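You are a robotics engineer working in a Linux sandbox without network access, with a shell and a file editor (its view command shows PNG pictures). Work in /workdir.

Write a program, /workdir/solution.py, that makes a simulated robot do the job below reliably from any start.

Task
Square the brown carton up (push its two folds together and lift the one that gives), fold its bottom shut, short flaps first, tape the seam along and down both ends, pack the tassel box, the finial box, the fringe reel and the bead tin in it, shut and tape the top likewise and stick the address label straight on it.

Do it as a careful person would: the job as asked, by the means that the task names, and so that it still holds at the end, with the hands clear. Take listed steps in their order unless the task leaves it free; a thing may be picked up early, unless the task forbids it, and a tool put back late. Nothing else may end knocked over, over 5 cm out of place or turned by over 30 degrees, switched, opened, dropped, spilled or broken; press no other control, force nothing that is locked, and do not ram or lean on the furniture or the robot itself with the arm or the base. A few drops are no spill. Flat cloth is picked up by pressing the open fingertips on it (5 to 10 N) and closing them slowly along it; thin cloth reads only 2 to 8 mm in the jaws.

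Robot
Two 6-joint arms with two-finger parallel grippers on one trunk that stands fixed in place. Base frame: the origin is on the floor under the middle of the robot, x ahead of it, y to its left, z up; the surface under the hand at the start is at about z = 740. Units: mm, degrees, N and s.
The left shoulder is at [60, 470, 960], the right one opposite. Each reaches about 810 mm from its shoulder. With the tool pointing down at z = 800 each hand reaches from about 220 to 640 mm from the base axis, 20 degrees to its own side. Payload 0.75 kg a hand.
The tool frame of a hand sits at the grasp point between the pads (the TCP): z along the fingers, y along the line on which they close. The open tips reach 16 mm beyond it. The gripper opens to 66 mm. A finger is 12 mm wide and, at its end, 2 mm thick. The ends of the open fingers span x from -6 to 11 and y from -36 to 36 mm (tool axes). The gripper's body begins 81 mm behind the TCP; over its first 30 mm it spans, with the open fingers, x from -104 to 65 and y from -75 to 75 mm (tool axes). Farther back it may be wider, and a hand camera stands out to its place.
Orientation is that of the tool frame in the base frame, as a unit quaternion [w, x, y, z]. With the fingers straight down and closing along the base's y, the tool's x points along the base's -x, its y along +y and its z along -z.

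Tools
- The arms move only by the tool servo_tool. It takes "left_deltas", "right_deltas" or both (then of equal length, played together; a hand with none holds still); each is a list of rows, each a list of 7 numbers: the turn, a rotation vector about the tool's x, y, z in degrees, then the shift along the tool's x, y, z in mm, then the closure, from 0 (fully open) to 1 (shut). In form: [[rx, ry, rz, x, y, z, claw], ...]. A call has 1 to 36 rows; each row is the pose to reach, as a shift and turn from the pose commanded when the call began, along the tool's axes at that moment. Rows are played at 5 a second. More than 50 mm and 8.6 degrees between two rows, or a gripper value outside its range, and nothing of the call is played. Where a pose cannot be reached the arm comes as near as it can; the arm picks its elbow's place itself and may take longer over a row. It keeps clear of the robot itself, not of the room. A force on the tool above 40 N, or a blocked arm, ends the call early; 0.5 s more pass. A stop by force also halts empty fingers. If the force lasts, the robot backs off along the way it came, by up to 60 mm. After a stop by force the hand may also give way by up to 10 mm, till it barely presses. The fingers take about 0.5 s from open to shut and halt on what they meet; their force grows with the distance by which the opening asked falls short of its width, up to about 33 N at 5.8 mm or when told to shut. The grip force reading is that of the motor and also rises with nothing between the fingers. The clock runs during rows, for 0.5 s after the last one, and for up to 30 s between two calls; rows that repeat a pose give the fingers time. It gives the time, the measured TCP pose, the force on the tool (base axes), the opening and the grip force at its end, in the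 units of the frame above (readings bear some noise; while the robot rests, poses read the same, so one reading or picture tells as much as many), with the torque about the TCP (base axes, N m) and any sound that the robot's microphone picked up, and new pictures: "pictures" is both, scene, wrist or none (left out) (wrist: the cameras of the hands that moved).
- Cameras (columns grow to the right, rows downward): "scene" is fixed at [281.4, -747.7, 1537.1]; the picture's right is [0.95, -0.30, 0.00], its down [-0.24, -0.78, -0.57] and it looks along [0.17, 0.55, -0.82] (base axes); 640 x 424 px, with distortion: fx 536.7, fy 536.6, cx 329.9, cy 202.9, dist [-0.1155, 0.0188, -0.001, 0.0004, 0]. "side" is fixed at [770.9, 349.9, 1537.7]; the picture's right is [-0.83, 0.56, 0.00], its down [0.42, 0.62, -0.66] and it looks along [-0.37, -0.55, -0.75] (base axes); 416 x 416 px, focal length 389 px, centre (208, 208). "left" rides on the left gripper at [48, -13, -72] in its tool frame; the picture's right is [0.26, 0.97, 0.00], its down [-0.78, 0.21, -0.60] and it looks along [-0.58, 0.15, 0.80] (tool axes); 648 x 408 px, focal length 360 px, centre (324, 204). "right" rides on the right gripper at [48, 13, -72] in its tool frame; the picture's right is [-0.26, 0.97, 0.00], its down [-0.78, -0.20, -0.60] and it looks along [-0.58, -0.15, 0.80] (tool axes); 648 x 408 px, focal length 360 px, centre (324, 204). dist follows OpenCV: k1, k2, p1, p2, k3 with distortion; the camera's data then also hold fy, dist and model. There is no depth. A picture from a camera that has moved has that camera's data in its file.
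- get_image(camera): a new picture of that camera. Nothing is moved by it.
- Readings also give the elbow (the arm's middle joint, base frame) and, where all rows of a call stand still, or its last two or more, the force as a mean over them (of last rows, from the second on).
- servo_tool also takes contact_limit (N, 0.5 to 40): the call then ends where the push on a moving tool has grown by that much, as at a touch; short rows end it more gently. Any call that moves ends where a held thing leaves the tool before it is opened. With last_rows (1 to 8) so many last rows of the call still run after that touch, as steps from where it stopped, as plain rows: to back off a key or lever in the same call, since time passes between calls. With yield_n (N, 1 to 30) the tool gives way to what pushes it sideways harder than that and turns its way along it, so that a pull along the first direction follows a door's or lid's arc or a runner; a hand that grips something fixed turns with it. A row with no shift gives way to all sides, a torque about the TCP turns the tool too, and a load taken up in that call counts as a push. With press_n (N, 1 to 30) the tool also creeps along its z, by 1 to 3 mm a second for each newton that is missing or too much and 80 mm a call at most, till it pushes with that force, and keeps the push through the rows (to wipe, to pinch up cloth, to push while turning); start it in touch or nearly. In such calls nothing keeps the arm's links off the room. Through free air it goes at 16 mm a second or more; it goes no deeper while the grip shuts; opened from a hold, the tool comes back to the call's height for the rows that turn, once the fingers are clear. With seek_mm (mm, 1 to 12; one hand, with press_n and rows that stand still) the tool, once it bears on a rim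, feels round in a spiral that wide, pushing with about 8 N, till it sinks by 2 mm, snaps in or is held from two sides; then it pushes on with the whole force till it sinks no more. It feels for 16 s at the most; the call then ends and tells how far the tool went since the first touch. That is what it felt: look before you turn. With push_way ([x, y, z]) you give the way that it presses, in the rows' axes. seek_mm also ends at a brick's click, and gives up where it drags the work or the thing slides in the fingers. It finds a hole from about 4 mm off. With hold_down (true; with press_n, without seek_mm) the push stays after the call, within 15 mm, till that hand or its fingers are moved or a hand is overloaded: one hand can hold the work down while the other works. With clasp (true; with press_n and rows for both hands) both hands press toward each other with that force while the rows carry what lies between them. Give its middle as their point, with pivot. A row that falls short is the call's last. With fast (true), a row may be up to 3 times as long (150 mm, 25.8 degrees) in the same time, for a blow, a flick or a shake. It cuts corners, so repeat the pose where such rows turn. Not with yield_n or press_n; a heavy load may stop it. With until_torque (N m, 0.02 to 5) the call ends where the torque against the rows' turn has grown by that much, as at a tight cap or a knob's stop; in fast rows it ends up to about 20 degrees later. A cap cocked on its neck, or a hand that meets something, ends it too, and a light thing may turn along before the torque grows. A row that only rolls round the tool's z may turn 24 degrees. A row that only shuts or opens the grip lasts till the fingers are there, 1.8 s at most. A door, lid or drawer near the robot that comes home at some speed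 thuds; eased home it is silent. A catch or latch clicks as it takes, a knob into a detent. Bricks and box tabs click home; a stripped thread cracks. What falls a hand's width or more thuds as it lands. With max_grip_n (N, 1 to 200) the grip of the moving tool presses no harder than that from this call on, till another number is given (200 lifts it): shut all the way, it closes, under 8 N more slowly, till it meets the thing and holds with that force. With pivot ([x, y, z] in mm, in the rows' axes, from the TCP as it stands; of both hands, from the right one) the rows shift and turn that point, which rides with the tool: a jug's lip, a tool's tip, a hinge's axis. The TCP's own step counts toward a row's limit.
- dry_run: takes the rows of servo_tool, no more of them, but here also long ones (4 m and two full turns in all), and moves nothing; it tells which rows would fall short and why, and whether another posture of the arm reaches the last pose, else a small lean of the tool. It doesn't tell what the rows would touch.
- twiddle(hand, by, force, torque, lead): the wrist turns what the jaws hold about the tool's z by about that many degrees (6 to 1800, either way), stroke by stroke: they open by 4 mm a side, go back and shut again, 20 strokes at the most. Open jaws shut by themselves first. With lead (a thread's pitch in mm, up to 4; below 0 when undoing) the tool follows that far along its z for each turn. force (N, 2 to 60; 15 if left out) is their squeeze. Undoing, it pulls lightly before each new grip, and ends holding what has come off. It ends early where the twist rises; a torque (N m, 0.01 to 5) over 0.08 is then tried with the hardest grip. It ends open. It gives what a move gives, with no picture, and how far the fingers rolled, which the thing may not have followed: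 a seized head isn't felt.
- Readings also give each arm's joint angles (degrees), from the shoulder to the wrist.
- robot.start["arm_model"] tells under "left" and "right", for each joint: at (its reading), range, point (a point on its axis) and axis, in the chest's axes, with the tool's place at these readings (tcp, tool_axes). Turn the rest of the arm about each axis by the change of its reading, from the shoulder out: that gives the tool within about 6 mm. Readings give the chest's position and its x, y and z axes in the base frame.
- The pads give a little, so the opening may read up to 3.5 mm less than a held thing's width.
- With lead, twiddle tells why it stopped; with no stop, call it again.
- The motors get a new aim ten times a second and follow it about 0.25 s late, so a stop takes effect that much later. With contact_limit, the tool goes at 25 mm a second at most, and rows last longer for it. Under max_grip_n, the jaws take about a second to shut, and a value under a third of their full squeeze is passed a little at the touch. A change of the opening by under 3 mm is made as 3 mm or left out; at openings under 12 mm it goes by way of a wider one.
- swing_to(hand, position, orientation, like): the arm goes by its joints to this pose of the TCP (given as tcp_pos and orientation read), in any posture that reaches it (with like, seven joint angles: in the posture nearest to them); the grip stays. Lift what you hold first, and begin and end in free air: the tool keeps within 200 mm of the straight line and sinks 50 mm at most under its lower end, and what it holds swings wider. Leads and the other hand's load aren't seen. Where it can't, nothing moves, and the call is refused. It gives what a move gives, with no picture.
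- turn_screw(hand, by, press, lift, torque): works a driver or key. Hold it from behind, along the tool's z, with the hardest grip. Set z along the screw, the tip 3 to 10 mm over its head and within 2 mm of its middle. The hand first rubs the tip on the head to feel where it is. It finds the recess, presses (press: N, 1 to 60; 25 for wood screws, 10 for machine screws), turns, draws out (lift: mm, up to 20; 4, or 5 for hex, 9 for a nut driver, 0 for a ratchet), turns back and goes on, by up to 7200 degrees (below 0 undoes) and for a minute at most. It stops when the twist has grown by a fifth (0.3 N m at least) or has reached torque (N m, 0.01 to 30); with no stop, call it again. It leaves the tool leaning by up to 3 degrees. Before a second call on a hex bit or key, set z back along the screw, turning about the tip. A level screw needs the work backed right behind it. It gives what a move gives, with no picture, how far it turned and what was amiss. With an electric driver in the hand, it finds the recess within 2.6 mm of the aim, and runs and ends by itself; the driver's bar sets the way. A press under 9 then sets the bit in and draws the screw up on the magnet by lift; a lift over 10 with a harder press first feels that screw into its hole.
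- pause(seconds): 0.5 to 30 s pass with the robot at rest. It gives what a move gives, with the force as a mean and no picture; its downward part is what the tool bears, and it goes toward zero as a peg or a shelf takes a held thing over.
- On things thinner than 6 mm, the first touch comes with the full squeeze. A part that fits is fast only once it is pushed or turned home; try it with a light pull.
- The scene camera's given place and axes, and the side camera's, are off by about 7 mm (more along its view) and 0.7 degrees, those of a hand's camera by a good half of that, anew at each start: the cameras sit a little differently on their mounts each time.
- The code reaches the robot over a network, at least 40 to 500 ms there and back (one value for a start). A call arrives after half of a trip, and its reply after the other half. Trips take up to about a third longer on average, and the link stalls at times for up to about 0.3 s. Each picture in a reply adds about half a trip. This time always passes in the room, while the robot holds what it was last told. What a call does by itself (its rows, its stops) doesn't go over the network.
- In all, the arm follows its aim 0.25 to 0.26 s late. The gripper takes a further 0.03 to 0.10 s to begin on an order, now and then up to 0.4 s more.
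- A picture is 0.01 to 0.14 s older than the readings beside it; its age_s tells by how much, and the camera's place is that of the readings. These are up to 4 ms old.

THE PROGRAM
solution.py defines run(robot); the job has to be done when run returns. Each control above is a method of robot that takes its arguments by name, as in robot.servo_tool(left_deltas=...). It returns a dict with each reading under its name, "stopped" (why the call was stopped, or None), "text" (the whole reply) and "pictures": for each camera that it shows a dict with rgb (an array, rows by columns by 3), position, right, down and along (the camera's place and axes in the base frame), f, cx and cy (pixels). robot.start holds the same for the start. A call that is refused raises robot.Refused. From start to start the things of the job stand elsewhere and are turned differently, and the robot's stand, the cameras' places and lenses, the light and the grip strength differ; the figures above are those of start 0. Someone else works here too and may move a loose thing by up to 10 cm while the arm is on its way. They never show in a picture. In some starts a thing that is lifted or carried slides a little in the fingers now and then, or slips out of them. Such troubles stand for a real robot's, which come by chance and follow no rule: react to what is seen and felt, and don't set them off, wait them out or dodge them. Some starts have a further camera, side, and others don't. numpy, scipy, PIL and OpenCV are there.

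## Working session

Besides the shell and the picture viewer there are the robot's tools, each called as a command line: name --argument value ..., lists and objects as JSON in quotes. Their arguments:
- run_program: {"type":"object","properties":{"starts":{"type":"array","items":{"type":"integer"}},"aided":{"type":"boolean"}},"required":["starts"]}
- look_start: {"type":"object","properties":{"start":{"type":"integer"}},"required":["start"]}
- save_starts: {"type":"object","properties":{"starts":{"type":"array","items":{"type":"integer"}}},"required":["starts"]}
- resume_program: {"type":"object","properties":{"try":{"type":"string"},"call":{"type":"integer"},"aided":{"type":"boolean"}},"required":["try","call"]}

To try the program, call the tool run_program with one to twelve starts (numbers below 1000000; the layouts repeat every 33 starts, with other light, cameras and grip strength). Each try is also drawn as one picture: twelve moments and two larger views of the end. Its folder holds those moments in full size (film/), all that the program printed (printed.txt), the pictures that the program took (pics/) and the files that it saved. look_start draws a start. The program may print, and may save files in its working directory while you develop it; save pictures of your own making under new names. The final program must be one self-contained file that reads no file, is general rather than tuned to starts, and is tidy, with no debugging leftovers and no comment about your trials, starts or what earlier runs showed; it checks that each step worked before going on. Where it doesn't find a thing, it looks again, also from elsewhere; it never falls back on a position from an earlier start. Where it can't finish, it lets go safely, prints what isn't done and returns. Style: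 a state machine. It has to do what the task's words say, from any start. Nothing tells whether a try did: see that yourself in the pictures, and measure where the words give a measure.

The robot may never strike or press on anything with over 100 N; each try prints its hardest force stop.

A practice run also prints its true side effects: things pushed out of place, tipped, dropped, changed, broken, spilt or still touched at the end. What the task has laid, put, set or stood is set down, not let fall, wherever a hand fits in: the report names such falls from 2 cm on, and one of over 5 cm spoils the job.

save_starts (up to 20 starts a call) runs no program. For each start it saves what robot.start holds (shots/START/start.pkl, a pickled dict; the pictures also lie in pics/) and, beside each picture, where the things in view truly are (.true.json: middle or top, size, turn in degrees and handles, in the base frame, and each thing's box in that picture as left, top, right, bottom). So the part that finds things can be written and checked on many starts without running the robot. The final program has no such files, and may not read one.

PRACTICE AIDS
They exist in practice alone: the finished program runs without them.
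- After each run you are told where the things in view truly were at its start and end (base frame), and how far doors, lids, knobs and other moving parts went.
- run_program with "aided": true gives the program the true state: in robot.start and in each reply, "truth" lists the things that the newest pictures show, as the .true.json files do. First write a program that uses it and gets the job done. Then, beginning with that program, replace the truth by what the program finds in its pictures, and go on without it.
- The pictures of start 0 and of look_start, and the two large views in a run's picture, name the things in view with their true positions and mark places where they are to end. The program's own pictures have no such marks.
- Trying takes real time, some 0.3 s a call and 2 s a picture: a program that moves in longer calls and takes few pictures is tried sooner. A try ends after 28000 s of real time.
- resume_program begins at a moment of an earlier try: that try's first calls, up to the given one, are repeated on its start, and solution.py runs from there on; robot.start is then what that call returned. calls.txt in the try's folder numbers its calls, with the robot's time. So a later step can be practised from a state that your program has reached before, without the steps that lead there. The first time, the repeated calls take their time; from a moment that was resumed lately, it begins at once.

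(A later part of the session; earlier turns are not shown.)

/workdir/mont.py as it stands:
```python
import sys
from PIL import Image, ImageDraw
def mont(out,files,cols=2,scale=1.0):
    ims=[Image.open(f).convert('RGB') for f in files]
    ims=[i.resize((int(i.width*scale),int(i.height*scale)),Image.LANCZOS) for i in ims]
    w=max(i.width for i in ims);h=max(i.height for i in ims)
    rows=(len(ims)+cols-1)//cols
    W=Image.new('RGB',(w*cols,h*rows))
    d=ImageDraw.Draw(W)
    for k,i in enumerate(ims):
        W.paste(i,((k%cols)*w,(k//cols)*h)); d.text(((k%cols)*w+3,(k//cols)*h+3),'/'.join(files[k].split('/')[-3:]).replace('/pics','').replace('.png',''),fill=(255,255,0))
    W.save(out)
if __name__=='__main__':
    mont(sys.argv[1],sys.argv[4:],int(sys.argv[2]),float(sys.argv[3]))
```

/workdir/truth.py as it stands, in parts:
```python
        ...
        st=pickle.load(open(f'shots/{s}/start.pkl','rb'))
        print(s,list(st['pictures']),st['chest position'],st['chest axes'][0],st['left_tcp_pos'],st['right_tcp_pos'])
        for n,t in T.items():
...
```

View /workdir/v/a.png

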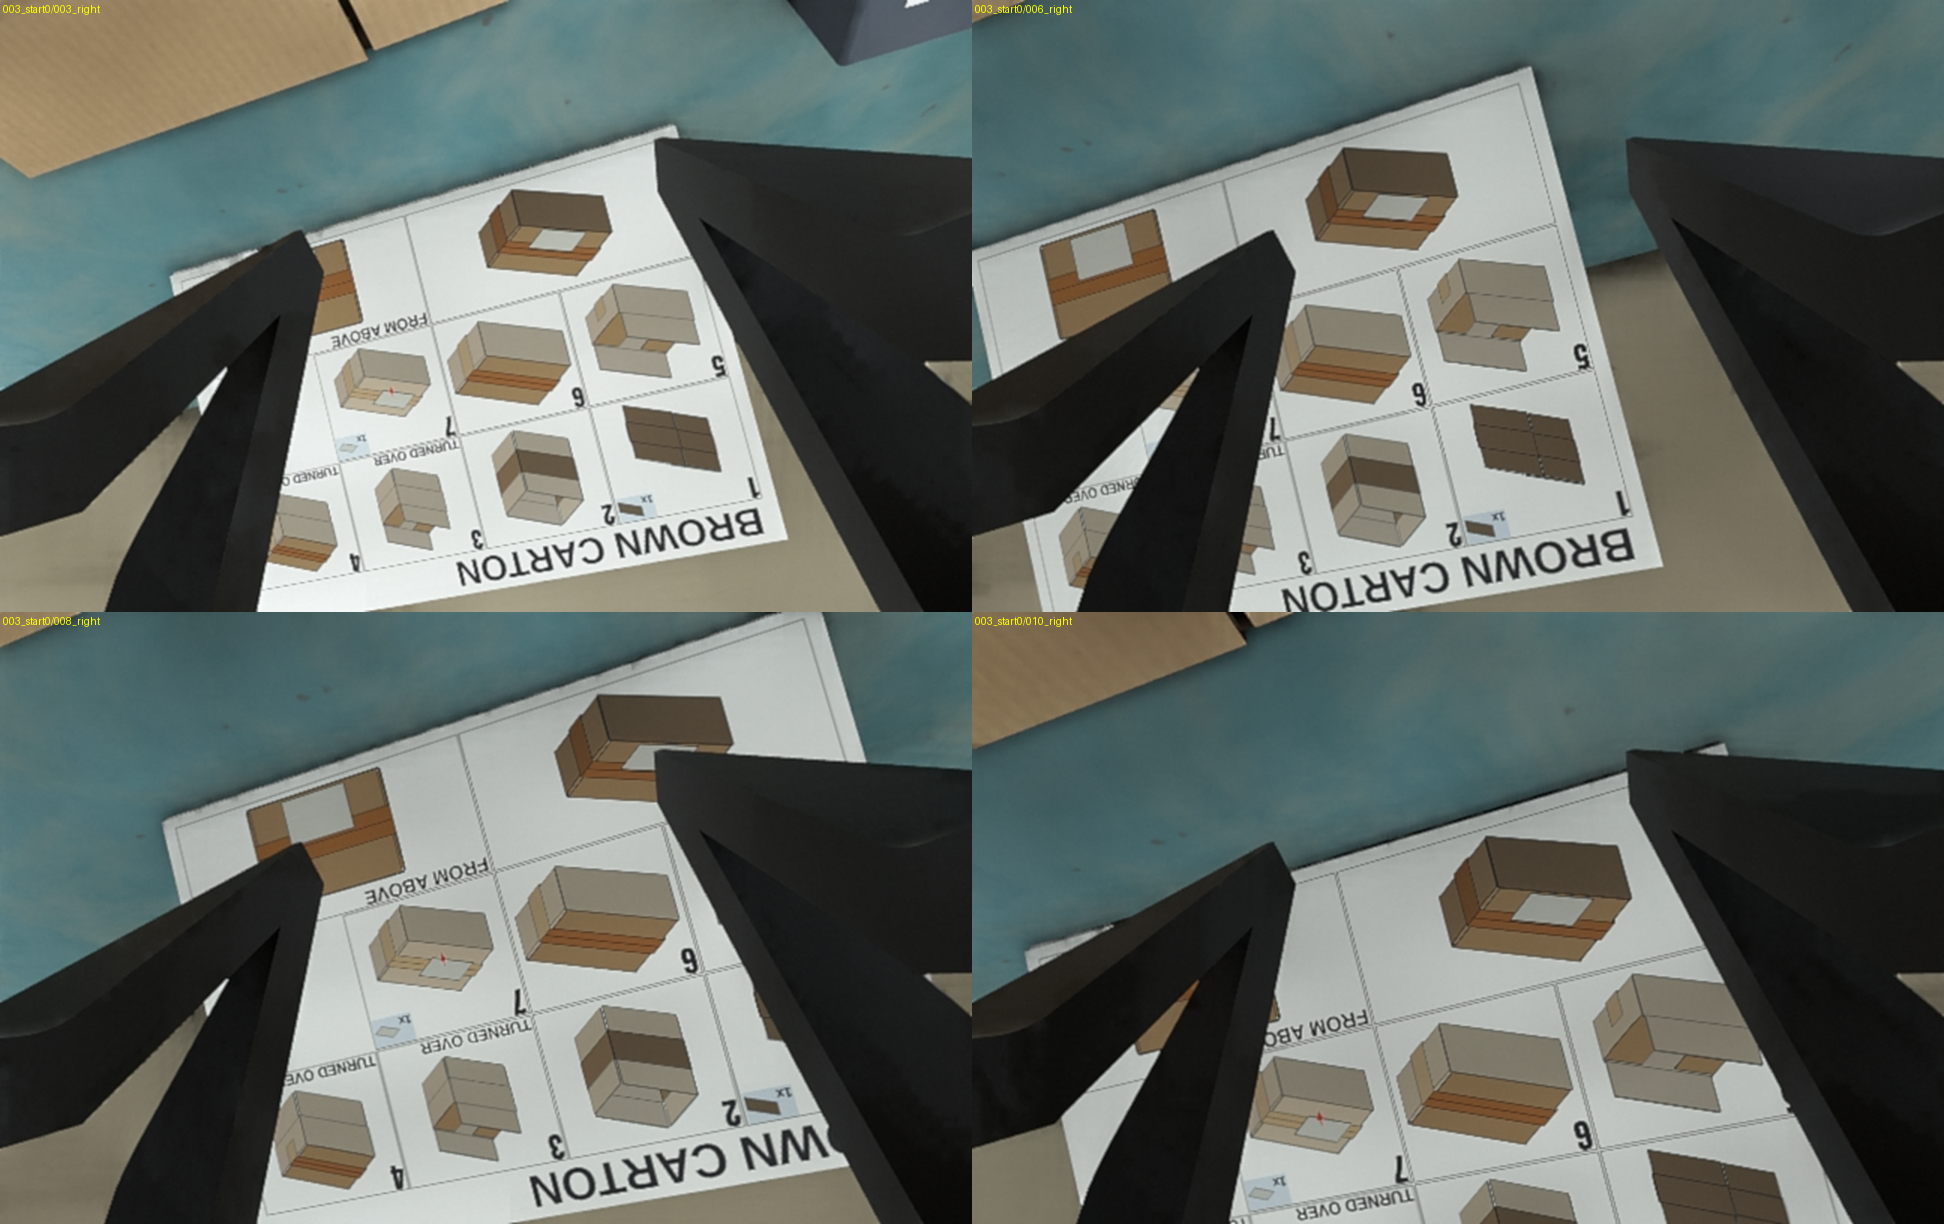

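View /workdir/v/b.png

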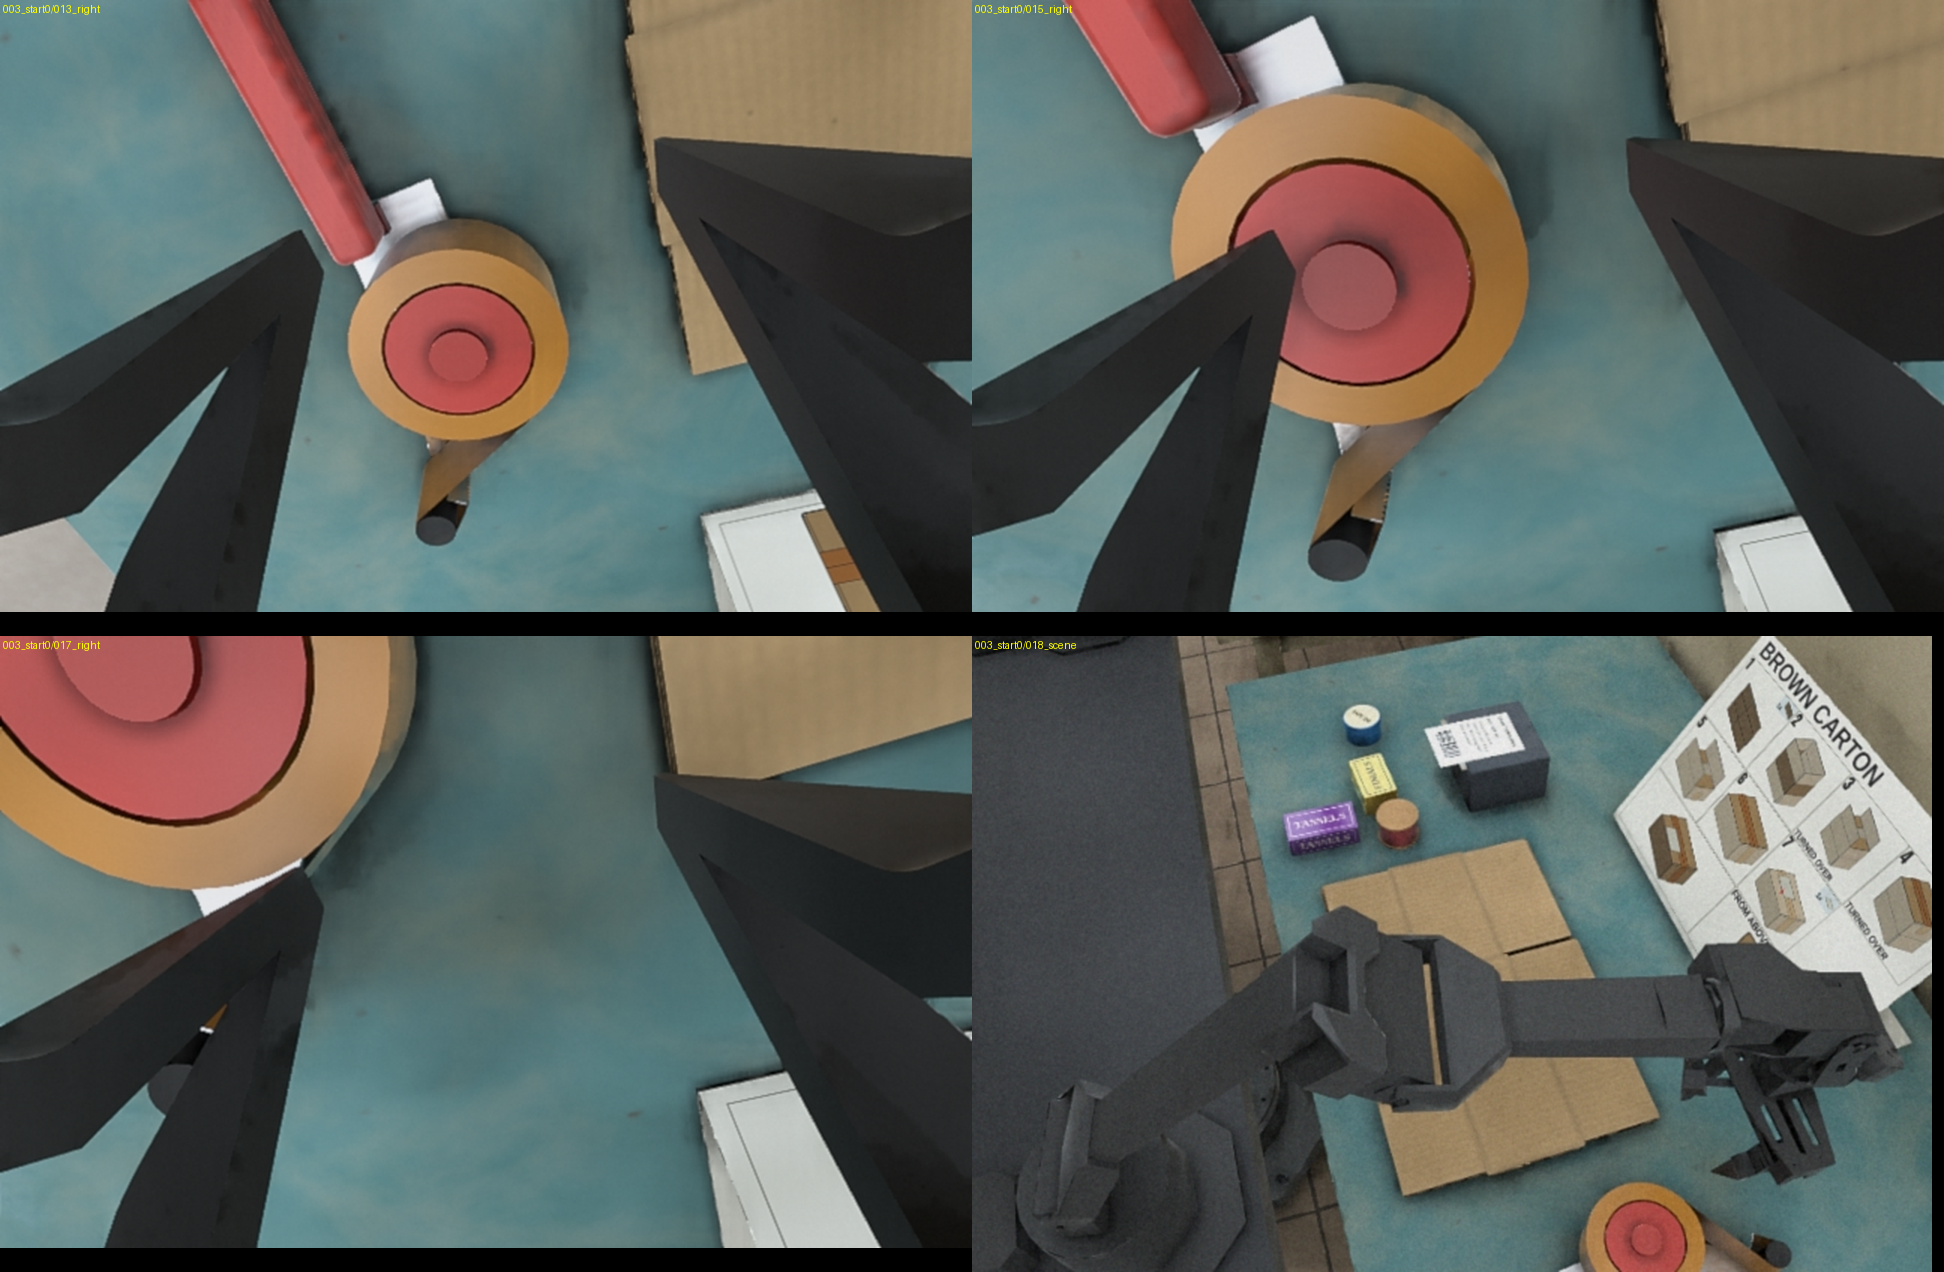

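```bash
cd /workdir; mkdir -p lib
cat > lib/kin.py <<'E'
import numpy as np
from scipy.spatial.transform import Rotation as Rot
def rx(a): return Rot.from_euler('x',a,degrees=True).as_matrix()
def ry(a):
    c,s=np.cos(np.radians(a)),np.sin(np.radians(a)); return np.array([[c,0,s],[0,1,0],[-s,0,c]])
def rz(a):
    c,s=np.cos(np.radians(a)),np.sin(np.radians(a)); return np.array([[c,-s,0],[s,c,0],[0,0,1]])
def rv(v): return Rot.from_rotvec(np.radians(v)).as_matrix()
def logR(R): return np.degrees(Rot.from_matrix(R).as_rotvec())
def qR(q): return Rot.from_quat([q[1],q[2],q[3],q[0]]).as_matrix()
def Rq(R):
    q=Rot.from_matrix(R).as_quat(); return [float(q[3]),float(q[0]),float(q[1]),float(q[2])]
def V(*a): return np.array(a,float)
def unit(v): v=np.asarray(v,float); return v/np.linalg.norm(v)
DOWN=np.diag([-1.,1,-1])
SH={'left':V(60,470,960),'right':V(60,-470,960)}
SG={'left':-1,'right':1}
LO=V(-175,-104,2,-175,-105,-175); HI=V(175,70,178,175,126,175)
def zy(z,y):
    z=unit(z); y=np.asarray(y,float); y=unit(y-z*(y@z)); return np.c_[np.cross(y,z),y,z]
def zx(z,x):
    z=unit(z); x=np.asarray(x,float); x=unit(x-z*(x@z)); return np.c_[x,np.cross(z,x),z]
def aim(az,tilt,roll=0):
    "tool leaning from straight down by tilt towards azimuth az, rolled about its z"
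    return rz(az)@ry(180-tilt)@rz(roll)
def fk(h,j,full=False):
    s=SG[h]; A=rz(s*j[0]); E=SH[h]+A@ry(j[1])@V(60,0,300); B=A@ry(j[1]+j[2]); W=E+B[:,2]*300
    R=B@rz(s*j[3])@ry(j[4])@rz(s*j[5]); p=W+R[:,2]*199.7
    return (p,R,E,W) if full else (p,R)
def ik(h,p,R,near=None,flip=None):
    s=SG[h]; w=np.asarray(p)-R[:,2]*199.7-SH[h]; yaw=np.degrees(np.arctan2(w[1],w[0])); r=np.hypot(w[0],w[1]); d=np.linalg.norm(w)
    a=np.hypot(60,300); off=np.degrees(np.arctan2(60,300))
    c=(d*d-a*a-9e4)/(2*a*300)
    if abs(c)>1: return None
    bend=np.degrees(np.arccos(c)); up=np.degrees(np.arctan2(r,w[2])-np.arctan2(300*np.sin(np.radians(bend)),a+300*c))
    j2=up-off; j3=bend+off
    M=(rz(yaw)@ry(j2+j3)).T@R
    j5=np.degrees(np.arccos(np.clip(M[2,2],-1,1))); j4=np.degrees(np.arctan2(M[1,2],M[0,2])); j6=np.degrees(np.arctan2(M[2,1],-M[2,0]))
    wr=lambda x:(x+180)%360-180
    sols=[V(s*yaw,j2,j3,s*j4,j5,s*j6),V(s*yaw,j2,j3,s*wr(j4+180),-j5,s*wr(j6+180))]
    if flip is not None: return sols[flip]
    if near is None: return sols[0]
    return min(sols,key=lambda q:np.abs(q-near).sum())
def margin(j):
    if j is None: return -99
    return min((j-LO).min(),(HI-j).min(),j[2]-11.3)
def j6(r,h):
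    j=r[h+'_joint angles']; return V(j[0],j[1],*j[3:])
E
cat > lib/ex.py <<'E'
import numpy as np, pickle, os, json
from kin import *
np.set_printoptions(precision=1,suppress=True,linewidth=200)
H=('left','right')
class Bot:
    def __init__(s,robot,state=None):
        s.r=robot; s.last=robot.start; s.n=0; s.truth={}; s.pics={}
        s.cmd={h:[V(*s.last[h+'_tcp_pos'])+V(0,0,0),qR(s.last[h+'_orientation']),0.] for h in H} if not state else None
        if state:
            st=pickle.load(open(f'/workdir/runs/{state[0]}/st{state[1]}.pkl','rb')); s.cmd=st['cmd']; s.n=state[1]; s.truth=st['truth']; s.last=st['last']; s.mem=st['mem']
        else: s.mem={}
        s.take(robot.start,0)
    def take(s,r,k=1):
        s.n+=k
        if 'left_tcp_pos' in r: s.last={a:b for a,b in r.items() if a!='pictures'}
        if r.get('pictures'):
            s.pics.update(r['pictures'])
        for t in r.get('truth',[]): s.truth[t['name']]=t
        return r
    def save(s,tag=''):
        pickle.dump({'cmd':s.cmd,'truth':s.truth,'last':s.last,'mem':s.mem},open(f'st{s.n}.pkl','wb')); print('== checkpoint',s.n,tag)
    def pos(s,h): return V(*s.last[h+'_tcp_pos'])
    def rot(s,h): return qR(s.last[h+'_orientation'])
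    def F(s,h): return V(*s.last[h+'_ft_force'])
    def show(s,hs=H,tag=''):
        for h in hs:
            print(f'[{s.n}] {tag} {h[0]} p',s.pos(h),'err',s.pos(h)-s.cmd[h][0],logR(s.rot(h)@s.cmd[h][1].T),'F',s.F(h),'gap',s.last[h+'_finger_gap'],'j',np.round(j6(s.last,h)).astype(int),s.last.get('stopped') or '',s.last.get('sound','') or '')
    def swing(s,h,p,R,like=None):
        kw={}
        if like is None: like=ik(h,p,R)
        if like is not None: kw['like']=[float(x) for x in (like[0],like[1],0,*like[2:])]
        try: r=s.take(s.r.swing_to(hand=h,position=[float(x) for x in p],orientation=Rq(R),**kw))
        except s.r.Refused as e:
            s.n+=1; print('REFUSED swing',h,p,e); return None
        s.cmd[h][0]=V(*p); s.cmd[h][1]=R; return r
    def path(s,ways,v=25,w=6,**kw):
        "ways: list of {hand:(p,R,g)} (None keeps); v mm a row, w deg a row"
        hs=[h for h in H if any(h in x for x in ways)]
        cur={h:list(s.cmd[h]) for h in hs}; rows=[]
        for x in ways:
            nx={h:[cur[h][i] if (h not in x or len(x[h])<=i or x[h][i] is None) else x[h][i] for i in range(3)] for h in hs}
            vv=x.get('v',v)
            n=max([1,x.get('n',1)]+[int(np.ceil(max(np.linalg.norm(nx[h][0]-cur[h][0])/vv,np.linalg.norm(logR(cur[h][1].T@nx[h][1]))/w)-1e-6)) for h in hs])
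            for k in range(1,n+1):
                t=k/n
                rows.append({h:[cur[h][0]+t*(nx[h][0]-cur[h][0]),cur[h][1]@rv(t*logR(cur[h][1].T@nx[h][1])),cur[h][2]+t*(nx[h][2]-cur[h][2])] for h in hs})
            cur=nx
        for i in range(0,len(rows),36):
            ch=rows[i:i+36]; a=dict(kw)
            if i+36<len(rows): a.pop('pictures',None)
            for h in hs:
                p0,R0,_=s.cmd[h]
                a[h+'_deltas']=[[*map(float,logR(R0.T@c[h][1])),*map(float,R0.T@(c[h][0]-p0)),float(np.clip(c[h][2],0,1))] for c in ch]
            r=s.take(s.r.servo_tool(**a))
            ex=[l for l in r['text'].split('\n') if not l.startswith(('time','left_','right_','chest','right joints','left joints'))]
            if ex: print('   !',s.n,ex)
            if r['stopped']:
                for h in hs: s.cmd[h]=[s.pos(h),s.rot(h),ch[0][h][2]]
                return r
            for h in hs: s.cmd[h]=list(ch[-1][h])
        return r
    def go(s,h,p=None,R=None,g=None,**kw): return s.path([{h:(None if p is None else V(*p),R,g)}],**kw)
    def fine(s,tg,it=2,v=25,tol=1.5):
        "tg {hand:(p,R)}: drive the measured pose there"
        for k in range(it):
            x={}
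            for h,(p,R) in tg.items():
                e=V(*p)-s.pos(h); er=R@s.rot(h).T
                if np.linalg.norm(e)>tol: x[h]=(s.cmd[h][0]+e,er@s.cmd[h][1])
            if not x: break
            s.path([x],v=v)
    def grip(s,h,g,n=3,**kw): return s.path([{h:(None,None,g)},{h:(),'n':n}],**kw)
    def pic(s,*cams):
        for c in cams: s.take(s.r.get_image(camera=c))
    def pause(s,t): return s.take(s.r.pause(seconds=t))
    def carton(s,tag=''):
        T=s.truth; c=T.get('brown carton',{}); i=T.get('brown carton inside',{})
        o=' '.join(n[13:].replace('bottom','b').replace('top','t').replace(' flap','').replace(' ','_')+f"={t['now']:.0f}" for n,t in sorted(T.items()) if 'now' in t)
        print(f'[{s.n}] {tag} carton',c.get('centre'),c.get('yaw'),c.get('tilt'),'in',i.get('top'),o)
E
python3 -c "
import sys; sys.path.insert(0,'lib')
from kin import *
import pickle
for s in range(3):
  st=pickle.load(open(f'shots/{s}/start.pkl','rb'))
  for h in ('left','right'):
    j=j6(st,h); p,R=fk(h,j); print(p-st[h+'_tcp_pos'],logR(R@qR(st[h+'_orientation']).T),ik(h,p,R)-j)
"
cat > solution.py <<'E'
import sys; sys.path.insert(0,'/workdir/lib')
from ex import *
def run(robot):
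    b=Bot(robot)
    # gripper portraits
    b.swing('left',V(350,150,1000),aim(-90,55,0)); b.show(['left'])
    for roll in (0,90,180):
        b.swing('right',V(380,-130,930),aim(0,0,roll if roll<170 else -150)); b.pic('left')
    b.grip('right',1); b.pic('left')
    b.swing('right',V(380,-130,930),aim(0,0,90)); b.pic('left')
    b.swing('right',V(400,-500,950),aim(0,0,0))
    b.grip('right',0)
    # gun portraits
    for p,R in [((585,-600,900),aim(0,-33,0)),((560,-700,900),aim(0,-33,0)),((620,-600,850),aim(0,-33,0)),((560,-540,830),aim(-90,10,0)),((450,-520,830),aim(-90,10,0)),((370,-550,830),aim(-90,10,0)),((560,-730,830),aim(90,10,0)),((400,-750,830),aim(90,10,0))]:
        b.swing('right',V(*p)+V(0,0,70),R); b.go('right',V(*p)+V(0,0,15),pictures='wrist'); b.show(['right']); b.go('right',V(*p)+V(0,0,70))
E
```

```text
[ 0.09653251 -0.24413581 -0.47955312] [-0.07736139  0.01111545 -0.07330661] [ 7.10542736e-15 -1.42108547e-14 -2.13162821e-14  2.08166817e-16
  2.84217094e-14  0.00000000e+00]
[0.33839775 0.3175164  0.54374102] [-0.01436286 -0.0698615   0.08594336] [-7.10542736e-15 -6.21724894e-15 -2.84217094e-14 -2.87119446e-16
  4.26325641e-14  0.00000000e+00]
[ 0.08251869 -0.59564268  0.23631994] [ 0.0053487  -0.03422473 -0.07112894] [ 0.00000000e+00  7.10542736e-15 -4.26325641e-14  1.34897238e-16
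  2.84217094e-14  0.00000000e+00]
[0.45772577 0.1434938  0.12933365] [-0.01463091 -0.04557126  0.0712847 ] [ 7.10542736e-15 -1.77635684e-15  2.84217094e-14  3.65961081e-16
 -4.26325641e-14  1.42108547e-14]
[-0.41391855 -0.655184   -0.08358001] [-0.0230652   0.03434702 -0.07031224] [-7.10542736e-15  7.10542736e-15 -1.42108547e-14  8.08549722e-17
  1.42108547e-14  0.00000000e+00]
[ 0.1938027  -0.05570721  0.26417012] [-0.05635826  0.04220748  0.08032572] [ 7.10542736e-15  0.00000000e+00  2.84217094e-14 -1.38777878e-17
 -1.42108547e-14  0.00000000e+00]
```

run_program --starts '[0]'

```text
start 0: the program ran to its end; ended at 58 s after 37 calls; force stops 0; side effects: none; picture: runs/004_start0/film.png
truly, at the start (base frame, mm): brown carton middle [435.0, -215.0, 742.0], turned -90.0 degrees; tassel box middle [320.0, -10.0, 755.0], turned -2.0 degrees; brown carton inside top [390.0, -215.0, 828.0], turned -90.0 degrees; finial box middle [403.0, 46.0, 757.0], turned 93.0 degrees; fringe reel middle [416.0, -36.0, 759.0], turned -8.0 degrees; bead tin middle [416.0, 168.0, 757.0], turned 120.0 degrees; address label middle [540.0, 30.0, 815.0], turned -90.0 degrees; label feeder middle [566.0, 30.0, 777.0], turned -90.0 degrees; brown carton left bottom flap middle [345.0, -180.0, 749.0], turned to 0.0 degrees (shut 90.0, open 0.0); brown carton front bottom flap middle [341.0, -215.0, 742.0], turned to 0.0 degrees (shut 90.0, open 0.0); brown carton left wall middle [435.0, -180.0, 749.0], turned to 2.0 degrees (shut 90.0, open 0.0); brown carton back bottom flap middle [341.0, -385.0, 752.0], turned to 0.0 degrees (shut 90.0, open 0.0); brown carton back wall middle [435.0, -385.0, 752.0], turned to 178.0 degrees (shut 90.0, open 0.0);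 brown carton left top flap middle [525.0, -180.0, 749.0], turned to 0.0 degrees (shut 90.0, open 0.0); brown carton front top flap middle [529.0, -215.0, 742.0], turned to 0.0 degrees (shut 90.0, open 0.0); brown carton right bottom flap middle [345.0, -420.0, 745.0], turned to -0.0 degrees (shut 90.0, open 0.0)
truly, at the end (base frame, mm): brown carton middle [435.0, -215.0, 742.0], turned -90.0 degrees; tassel box middle [320.0, -10.0, 755.0], turned -2.0 degrees; brown carton inside top [390.0, -215.0, 828.0], turned -90.0 degrees; finial box middle [403.0, 46.0, 757.0], turned 93.0 degrees; fringe reel middle [416.0, -36.0, 759.0], turned -8.0 degrees; bead tin middle [416.0, 168.0, 757.0], turned 120.0 degrees; address label middle [540.0, 30.0, 815.0], turned -90.0 degrees; red tape gun middle [459.0, -633.0, 769.0], turned 5.0 degrees; label feeder middle [566.0, 30.0, 777.0], turned -90.0 degrees; brown carton right wall middle [435.0, -420.0, 745.0], turned to 2.0 degrees (shut 90.0, open 0.0); brown carton right bottom flap middle [345.0, -420.0, 745.0], turned to -0.0 degrees (shut 90.0, open 0.0); brown carton right top flap middle [525.0, -420.0, 745.0], turned to -0.0 degrees (shut 90.0, open 0.0); brown carton back wall middle [435.0, -385.0, 752.0], turned to 178.0 degrees (shut 90.0, open 0.0); brown carton back bottom flap middle [341.0, -385.0, 752.0], turned to 0.0 degrees (shut 90.0, open 0.0); brown carton back top flap middle [529.0, -385.0, 752.0], turned to 0.0 degrees (shut 90.0, open 0.0); brown carton left bottom flap middle [345.0, -180.0, 749.0], turned to 0.0 degrees (shut 90.0, open 0.0)
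truly, parts that move: brown carton left bottom flap turns from 90 (shut) to 0 (open) degrees: 0 at the start, 0 to 0 on the way, 0 at the end; brown carton front bottom flap turns from 90 (shut) to 0 (open) degrees: 0 at the start, 0 to 0 on the way, 0 at the end; brown carton left wall turns from 90 (shut) to 0 (open) degrees: 2 at the start, 2 to 2 on the way, 2 at the end; brown carton back bottom flap turns from 90 (shut) to 0 (open) degrees: 0 at the start, 0 to 0 on the way, 0 at the end; brown carton back wall turns from 90 (shut) to 0 (open) degrees: 178 at the start, 178 to 178 on the way, 178 at the end; brown carton left top flap turns from 90 (shut) to 0 (open) degrees: 0 at the start, 0 to 0 on the way, 0 at the end; brown carton front top flap turns from 90 (shut) to 0 (open) degrees: 0 at the start, 0 to 0 on the way, 0 at the end; brown carton right bottom flap turns from 90 (shut) to 0 (open) degrees: -0 at the start, -0 to -0 on the way, -0 at the end
[1]  l p [348.7 149.4 988.8] err [ -1.3  -0.6 -11.2] [ 1.3  1.3 -0.1] F [ 8.7 -5.3 -0.1] gap 66.0 j [  29    3  117   65   52 -100]  
REFUSED swing right [ 585. -600.  970.] it found no way there; nothing moved
[15]  r p [ 582.5 -596.3  905.9] err [-2.5  3.7 -9.1] [ 0.3  1.4 -0.2] F [-15.1   4.   -1.1] gap 66.0 j [-14  42  55   0  84 -13]  
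REFUSED swing right [ 560. -700.  970.] it found no way there; nothing moved
[18]  r p [ 558.8 -699.4  907.9] err [-1.2  0.6 -7.1] [ 0.5  1.1 -0.5] F [-9.6  5.3 -0.3] gap 66.0 j [-25  45  49   0  87 -24]  
REFUSED swing right [ 620. -600.  920.] it found no way there; nothing moved
[21]  r p [ 614.1 -600.4  851.5] err [ -5.9  -0.4 -13.5] [0.3 1.7 0.2] F [-18.2   4.8  -0.4] gap 66.0 j [-13  54  43   0  85 -14]  
[24]  r p [ 555.9 -541.8  839.1] err [-4.1 -1.8 -5.9] [ 0.2  0.6 -0.1] F [ 0.9 -0.8  3.4] gap 66.0 j [ -4  37  78 -11  65  90]  
[27]  r p [ 447.5 -521.1  843.3] err [-2.5 -1.1 -1.7] [ 0.1  0.5 -0.1] F [ 1.4 -0.3  3.8] gap 66.0 j [ -2  19 109 -12  53  95]  
[30]  r p [ 368.2 -549.   843.8] err [-1.8  1.  -1.2] [0.1 0.4 0.4] F [1.7 0.9 4.3] gap 66.0 j [ -8   7 127 -14  45  91]  
[33]  r p [ 558.4 -726.6  839.2] err [-1.6  3.4 -5.8] [ 0.3  0.7 -0.1] F [ 0.5 -0.4  4.2] gap 66.0 j [ -30   56   41    8   88 -121]  
[36]  r p [ 399.6 -748.8  841.5] err [-0.4  1.2 -3.5] [0.1 0.6 0.1] F [1.1 0.4 3.2] gap 66.0 j [ -43   31   89    8   68 -136]
```

```bash
cd /workdir; P=runs/004_start0/pics; ls $P/*.png | tr '\n' ' '; python3 mont.py v/a.png 3 1 $(ls $P/*_left.png | tail -5);  python3 mont.py v/b.png 3 1 $(ls $P/*_right.png | tail -8)
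```

```text
runs/004_start0/pics/000_left.png runs/004_start0/pics/000_right.png runs/004_start0/pics/000_scene.png runs/004_start0/pics/000_side.png runs/004_start0/pics/003_left.png runs/004_start0/pics/006_left.png runs/004_start0/pics/008_left.png runs/004_start0/pics/011_left.png runs/004_start0/pics/013_left.png runs/004_start0/pics/018_right.png runs/004_start0/pics/022_right.png runs/004_start0/pics/025_right.png runs/004_start0/pics/029_right.png runs/004_start0/pics/033_right.png runs/004_start0/pics/037_right.png runs/004_start0/pics/041_right.png runs/004_start0/pics/044_right.png 
```

View /workdir/v/a.png

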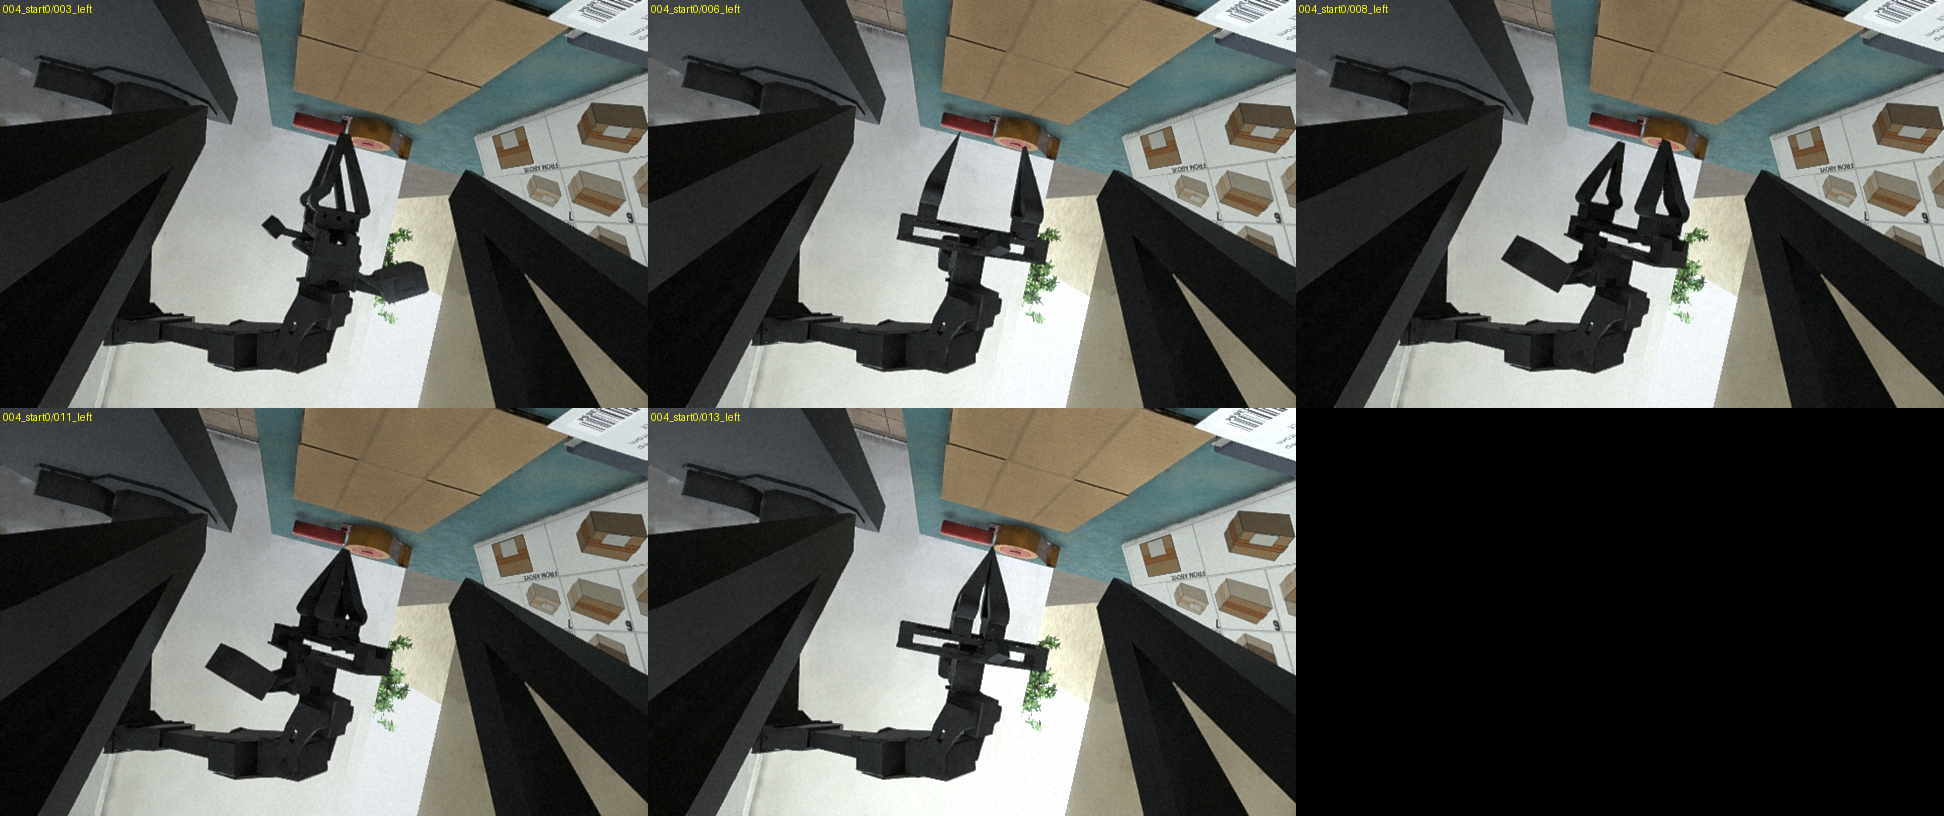

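View /workdir/v/b.png

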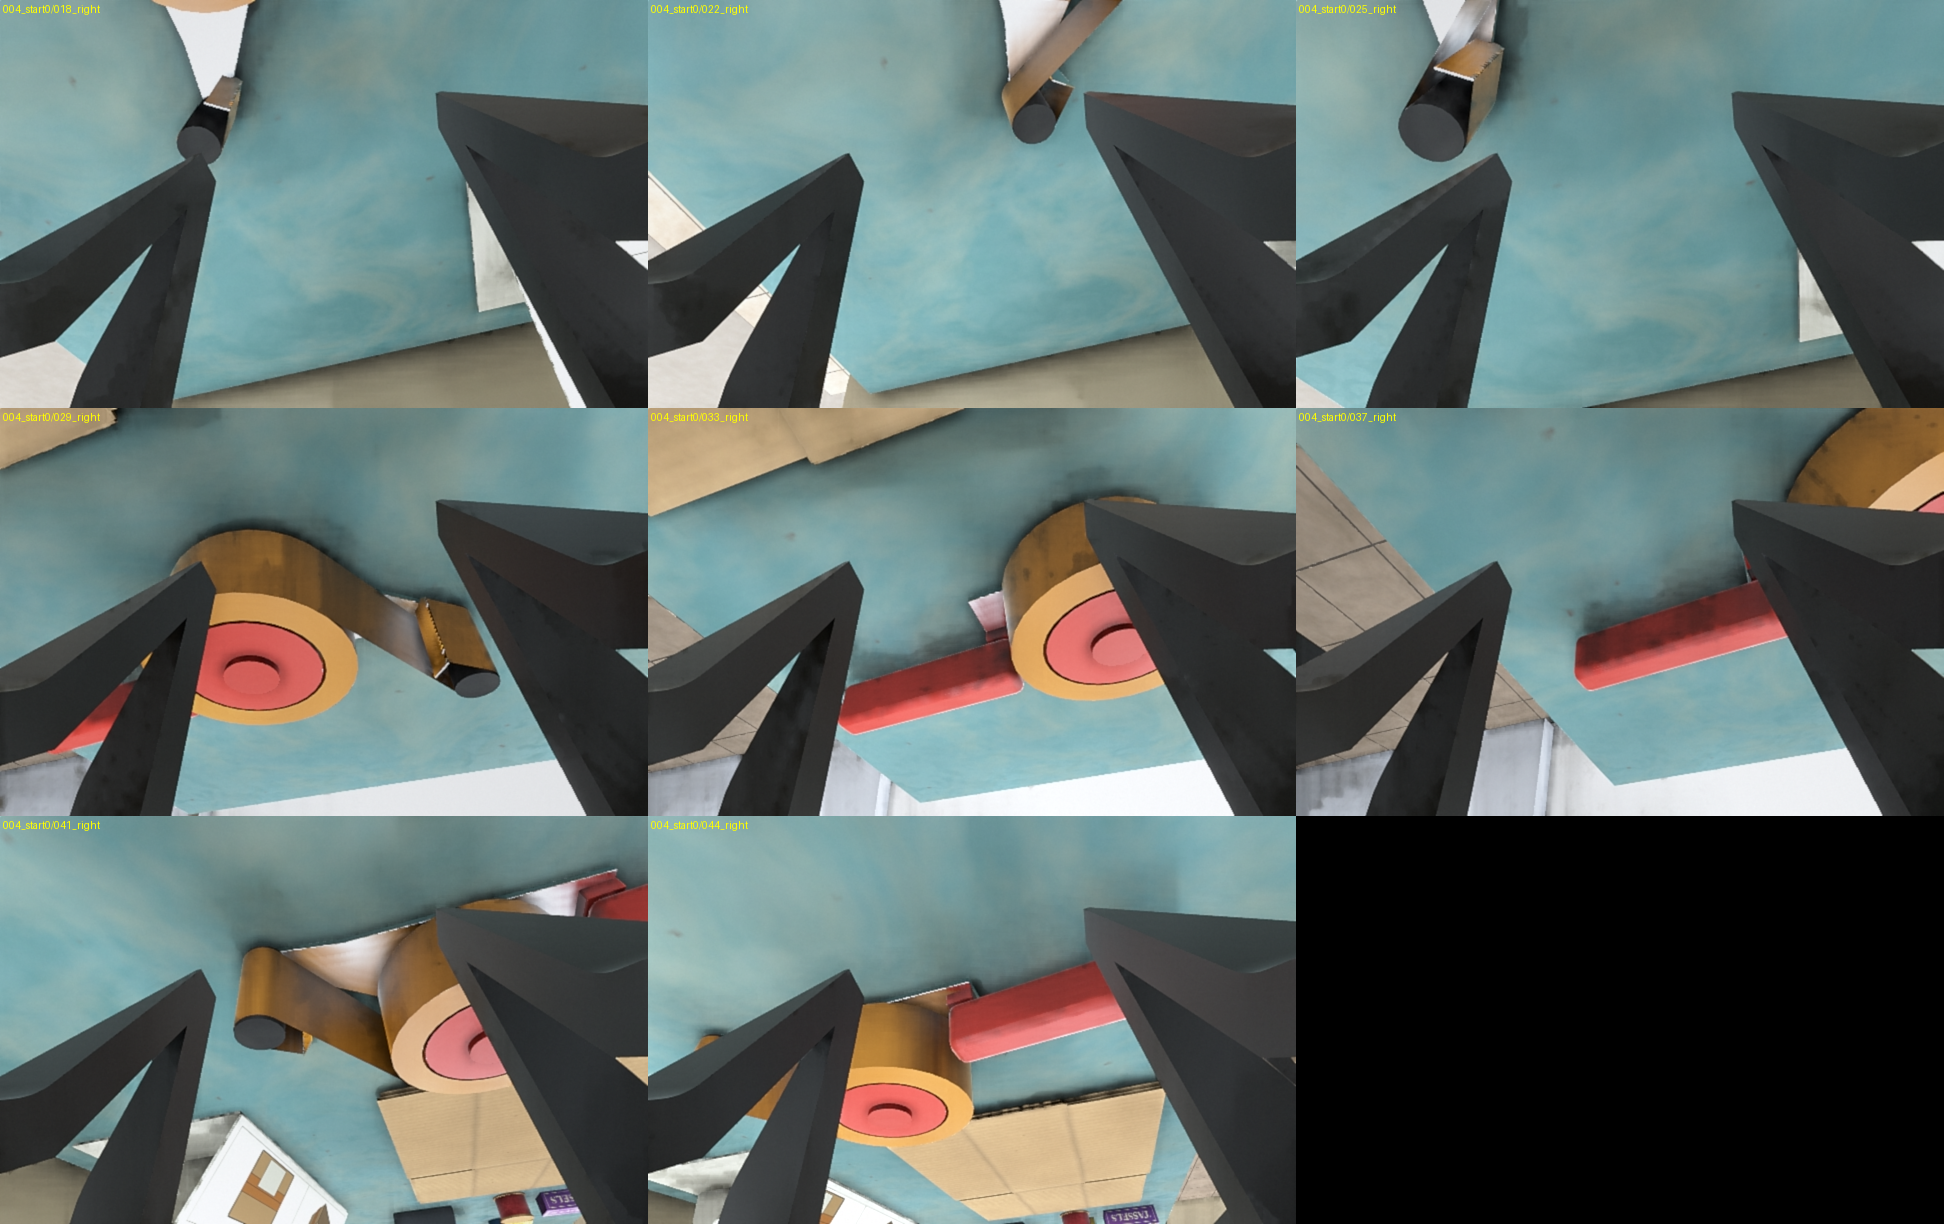

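```bash
cd /workdir; cat > lib/cam.py <<'E'
import numpy as np, json, cv2
def load(f):
    c=json.load(open(f+'.json')); c={k:(np.array(v,float) if isinstance(v,list) else v) for k,v in c.items()}
    c['rgb']=cv2.imread(f+'.png')[:,:,::-1].copy(); return c
def proj(c,P):
    d=np.asarray(P,float)-c['position']; z=d@c['along']; x=d@c['right']/z; y=d@c['down']/z
    if 'dist' in c:
        k1,k2,p1,p2,k3=c['dist']; r=x*x+y*y; g=1+r*(k1+r*(k2+r*k3))
        x,y=x*g+2*p1*x*y+p2*(r+2*x*x),y*g+p1*(r+2*y*y)+2*p2*x*y
    return np.stack([c['f']*x+c['cx'],c.get('fy',c['f'])*y+c['cy']],-1)
def ray(c,uv):
    uv=np.asarray(uv,float); x0=(uv[...,0]-c['cx'])/c['f']; y0=(uv[...,1]-c['cy'])/c.get('fy',c['f']); x,y=x0,y0
    if 'dist' in c:
        k1,k2,p1,p2,k3=c['dist']
        for i in range(12):
            r=x*x+y*y; g=1+r*(k1+r*(k2+r*k3))
            x,y=(x0-2*p1*x*y-p2*(r+2*x*x))/g,(y0-p1*(r+2*y*y)-2*p2*x*y)/g
    return x[...,None]*c['right']+y[...,None]*c['down']+c['along']
def hit(c,uv,z):
    d=ray(c,uv); return c['position']+d*((z-c['position'][2])/d[...,2])[...,None]
def rect(c,o,ex,ey,n,m,res):
    u,v=np.meshgrid(np.arange(n)*res,np.arange(m)*res)
    P=np.asarray(o)+u[...,None]*np.asarray(ex)+v[...,None]*np.asarray(ey); q=proj(c,P).astype(np.float32)
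    return cv2.remap(c['rgb'],q[...,0]-.5,q[...,1]-.5,cv2.INTER_CUBIC)
E
python3 - <<'E'
import sys; sys.path.insert(0,'lib')
from cam import *; from kin import *
out=[]
for f,cen,yaw in [('runs/003_start0/pics/013_right',(459,-633),5),('shots/7/pics/000_scene',(485,-524),-4),('runs/004_start0/pics/022_right',(459,-633),5)]:
  row=[]
  for z in (794,741):
    c=load(f); ex=rz(yaw)[:,0]; ey=rz(yaw)[:,1]
    im=rect(c,V(*cen,z)-180*ex+90*ey,ex,-ey,900,450,.4)
    for x in range(-160,180,20):
        cv2.line(im,(int((x+180)/.4),0),(int((x+180)/.4),450),(255,255,255) if x else (255,255,0),1); cv2.putText(im,str(x),(int((x+180)/.4),12),0,.4,(0,0,0))
    for y in range(-80,90,20):
        cv2.line(im,(0,int((90-y)/.4)),(900,int((90-y)/.4)),(255,255,255) if y else (255,255,0),1); cv2.putText(im,str(y),(0,int((90-y)/.4)),0,.4,(0,0,0))
    row.append(im)
  out.append(np.hstack(row))
cv2.imwrite('v/a.png',np.vstack(out)[:,:,::-1])
E
```

```text
(no output)
```

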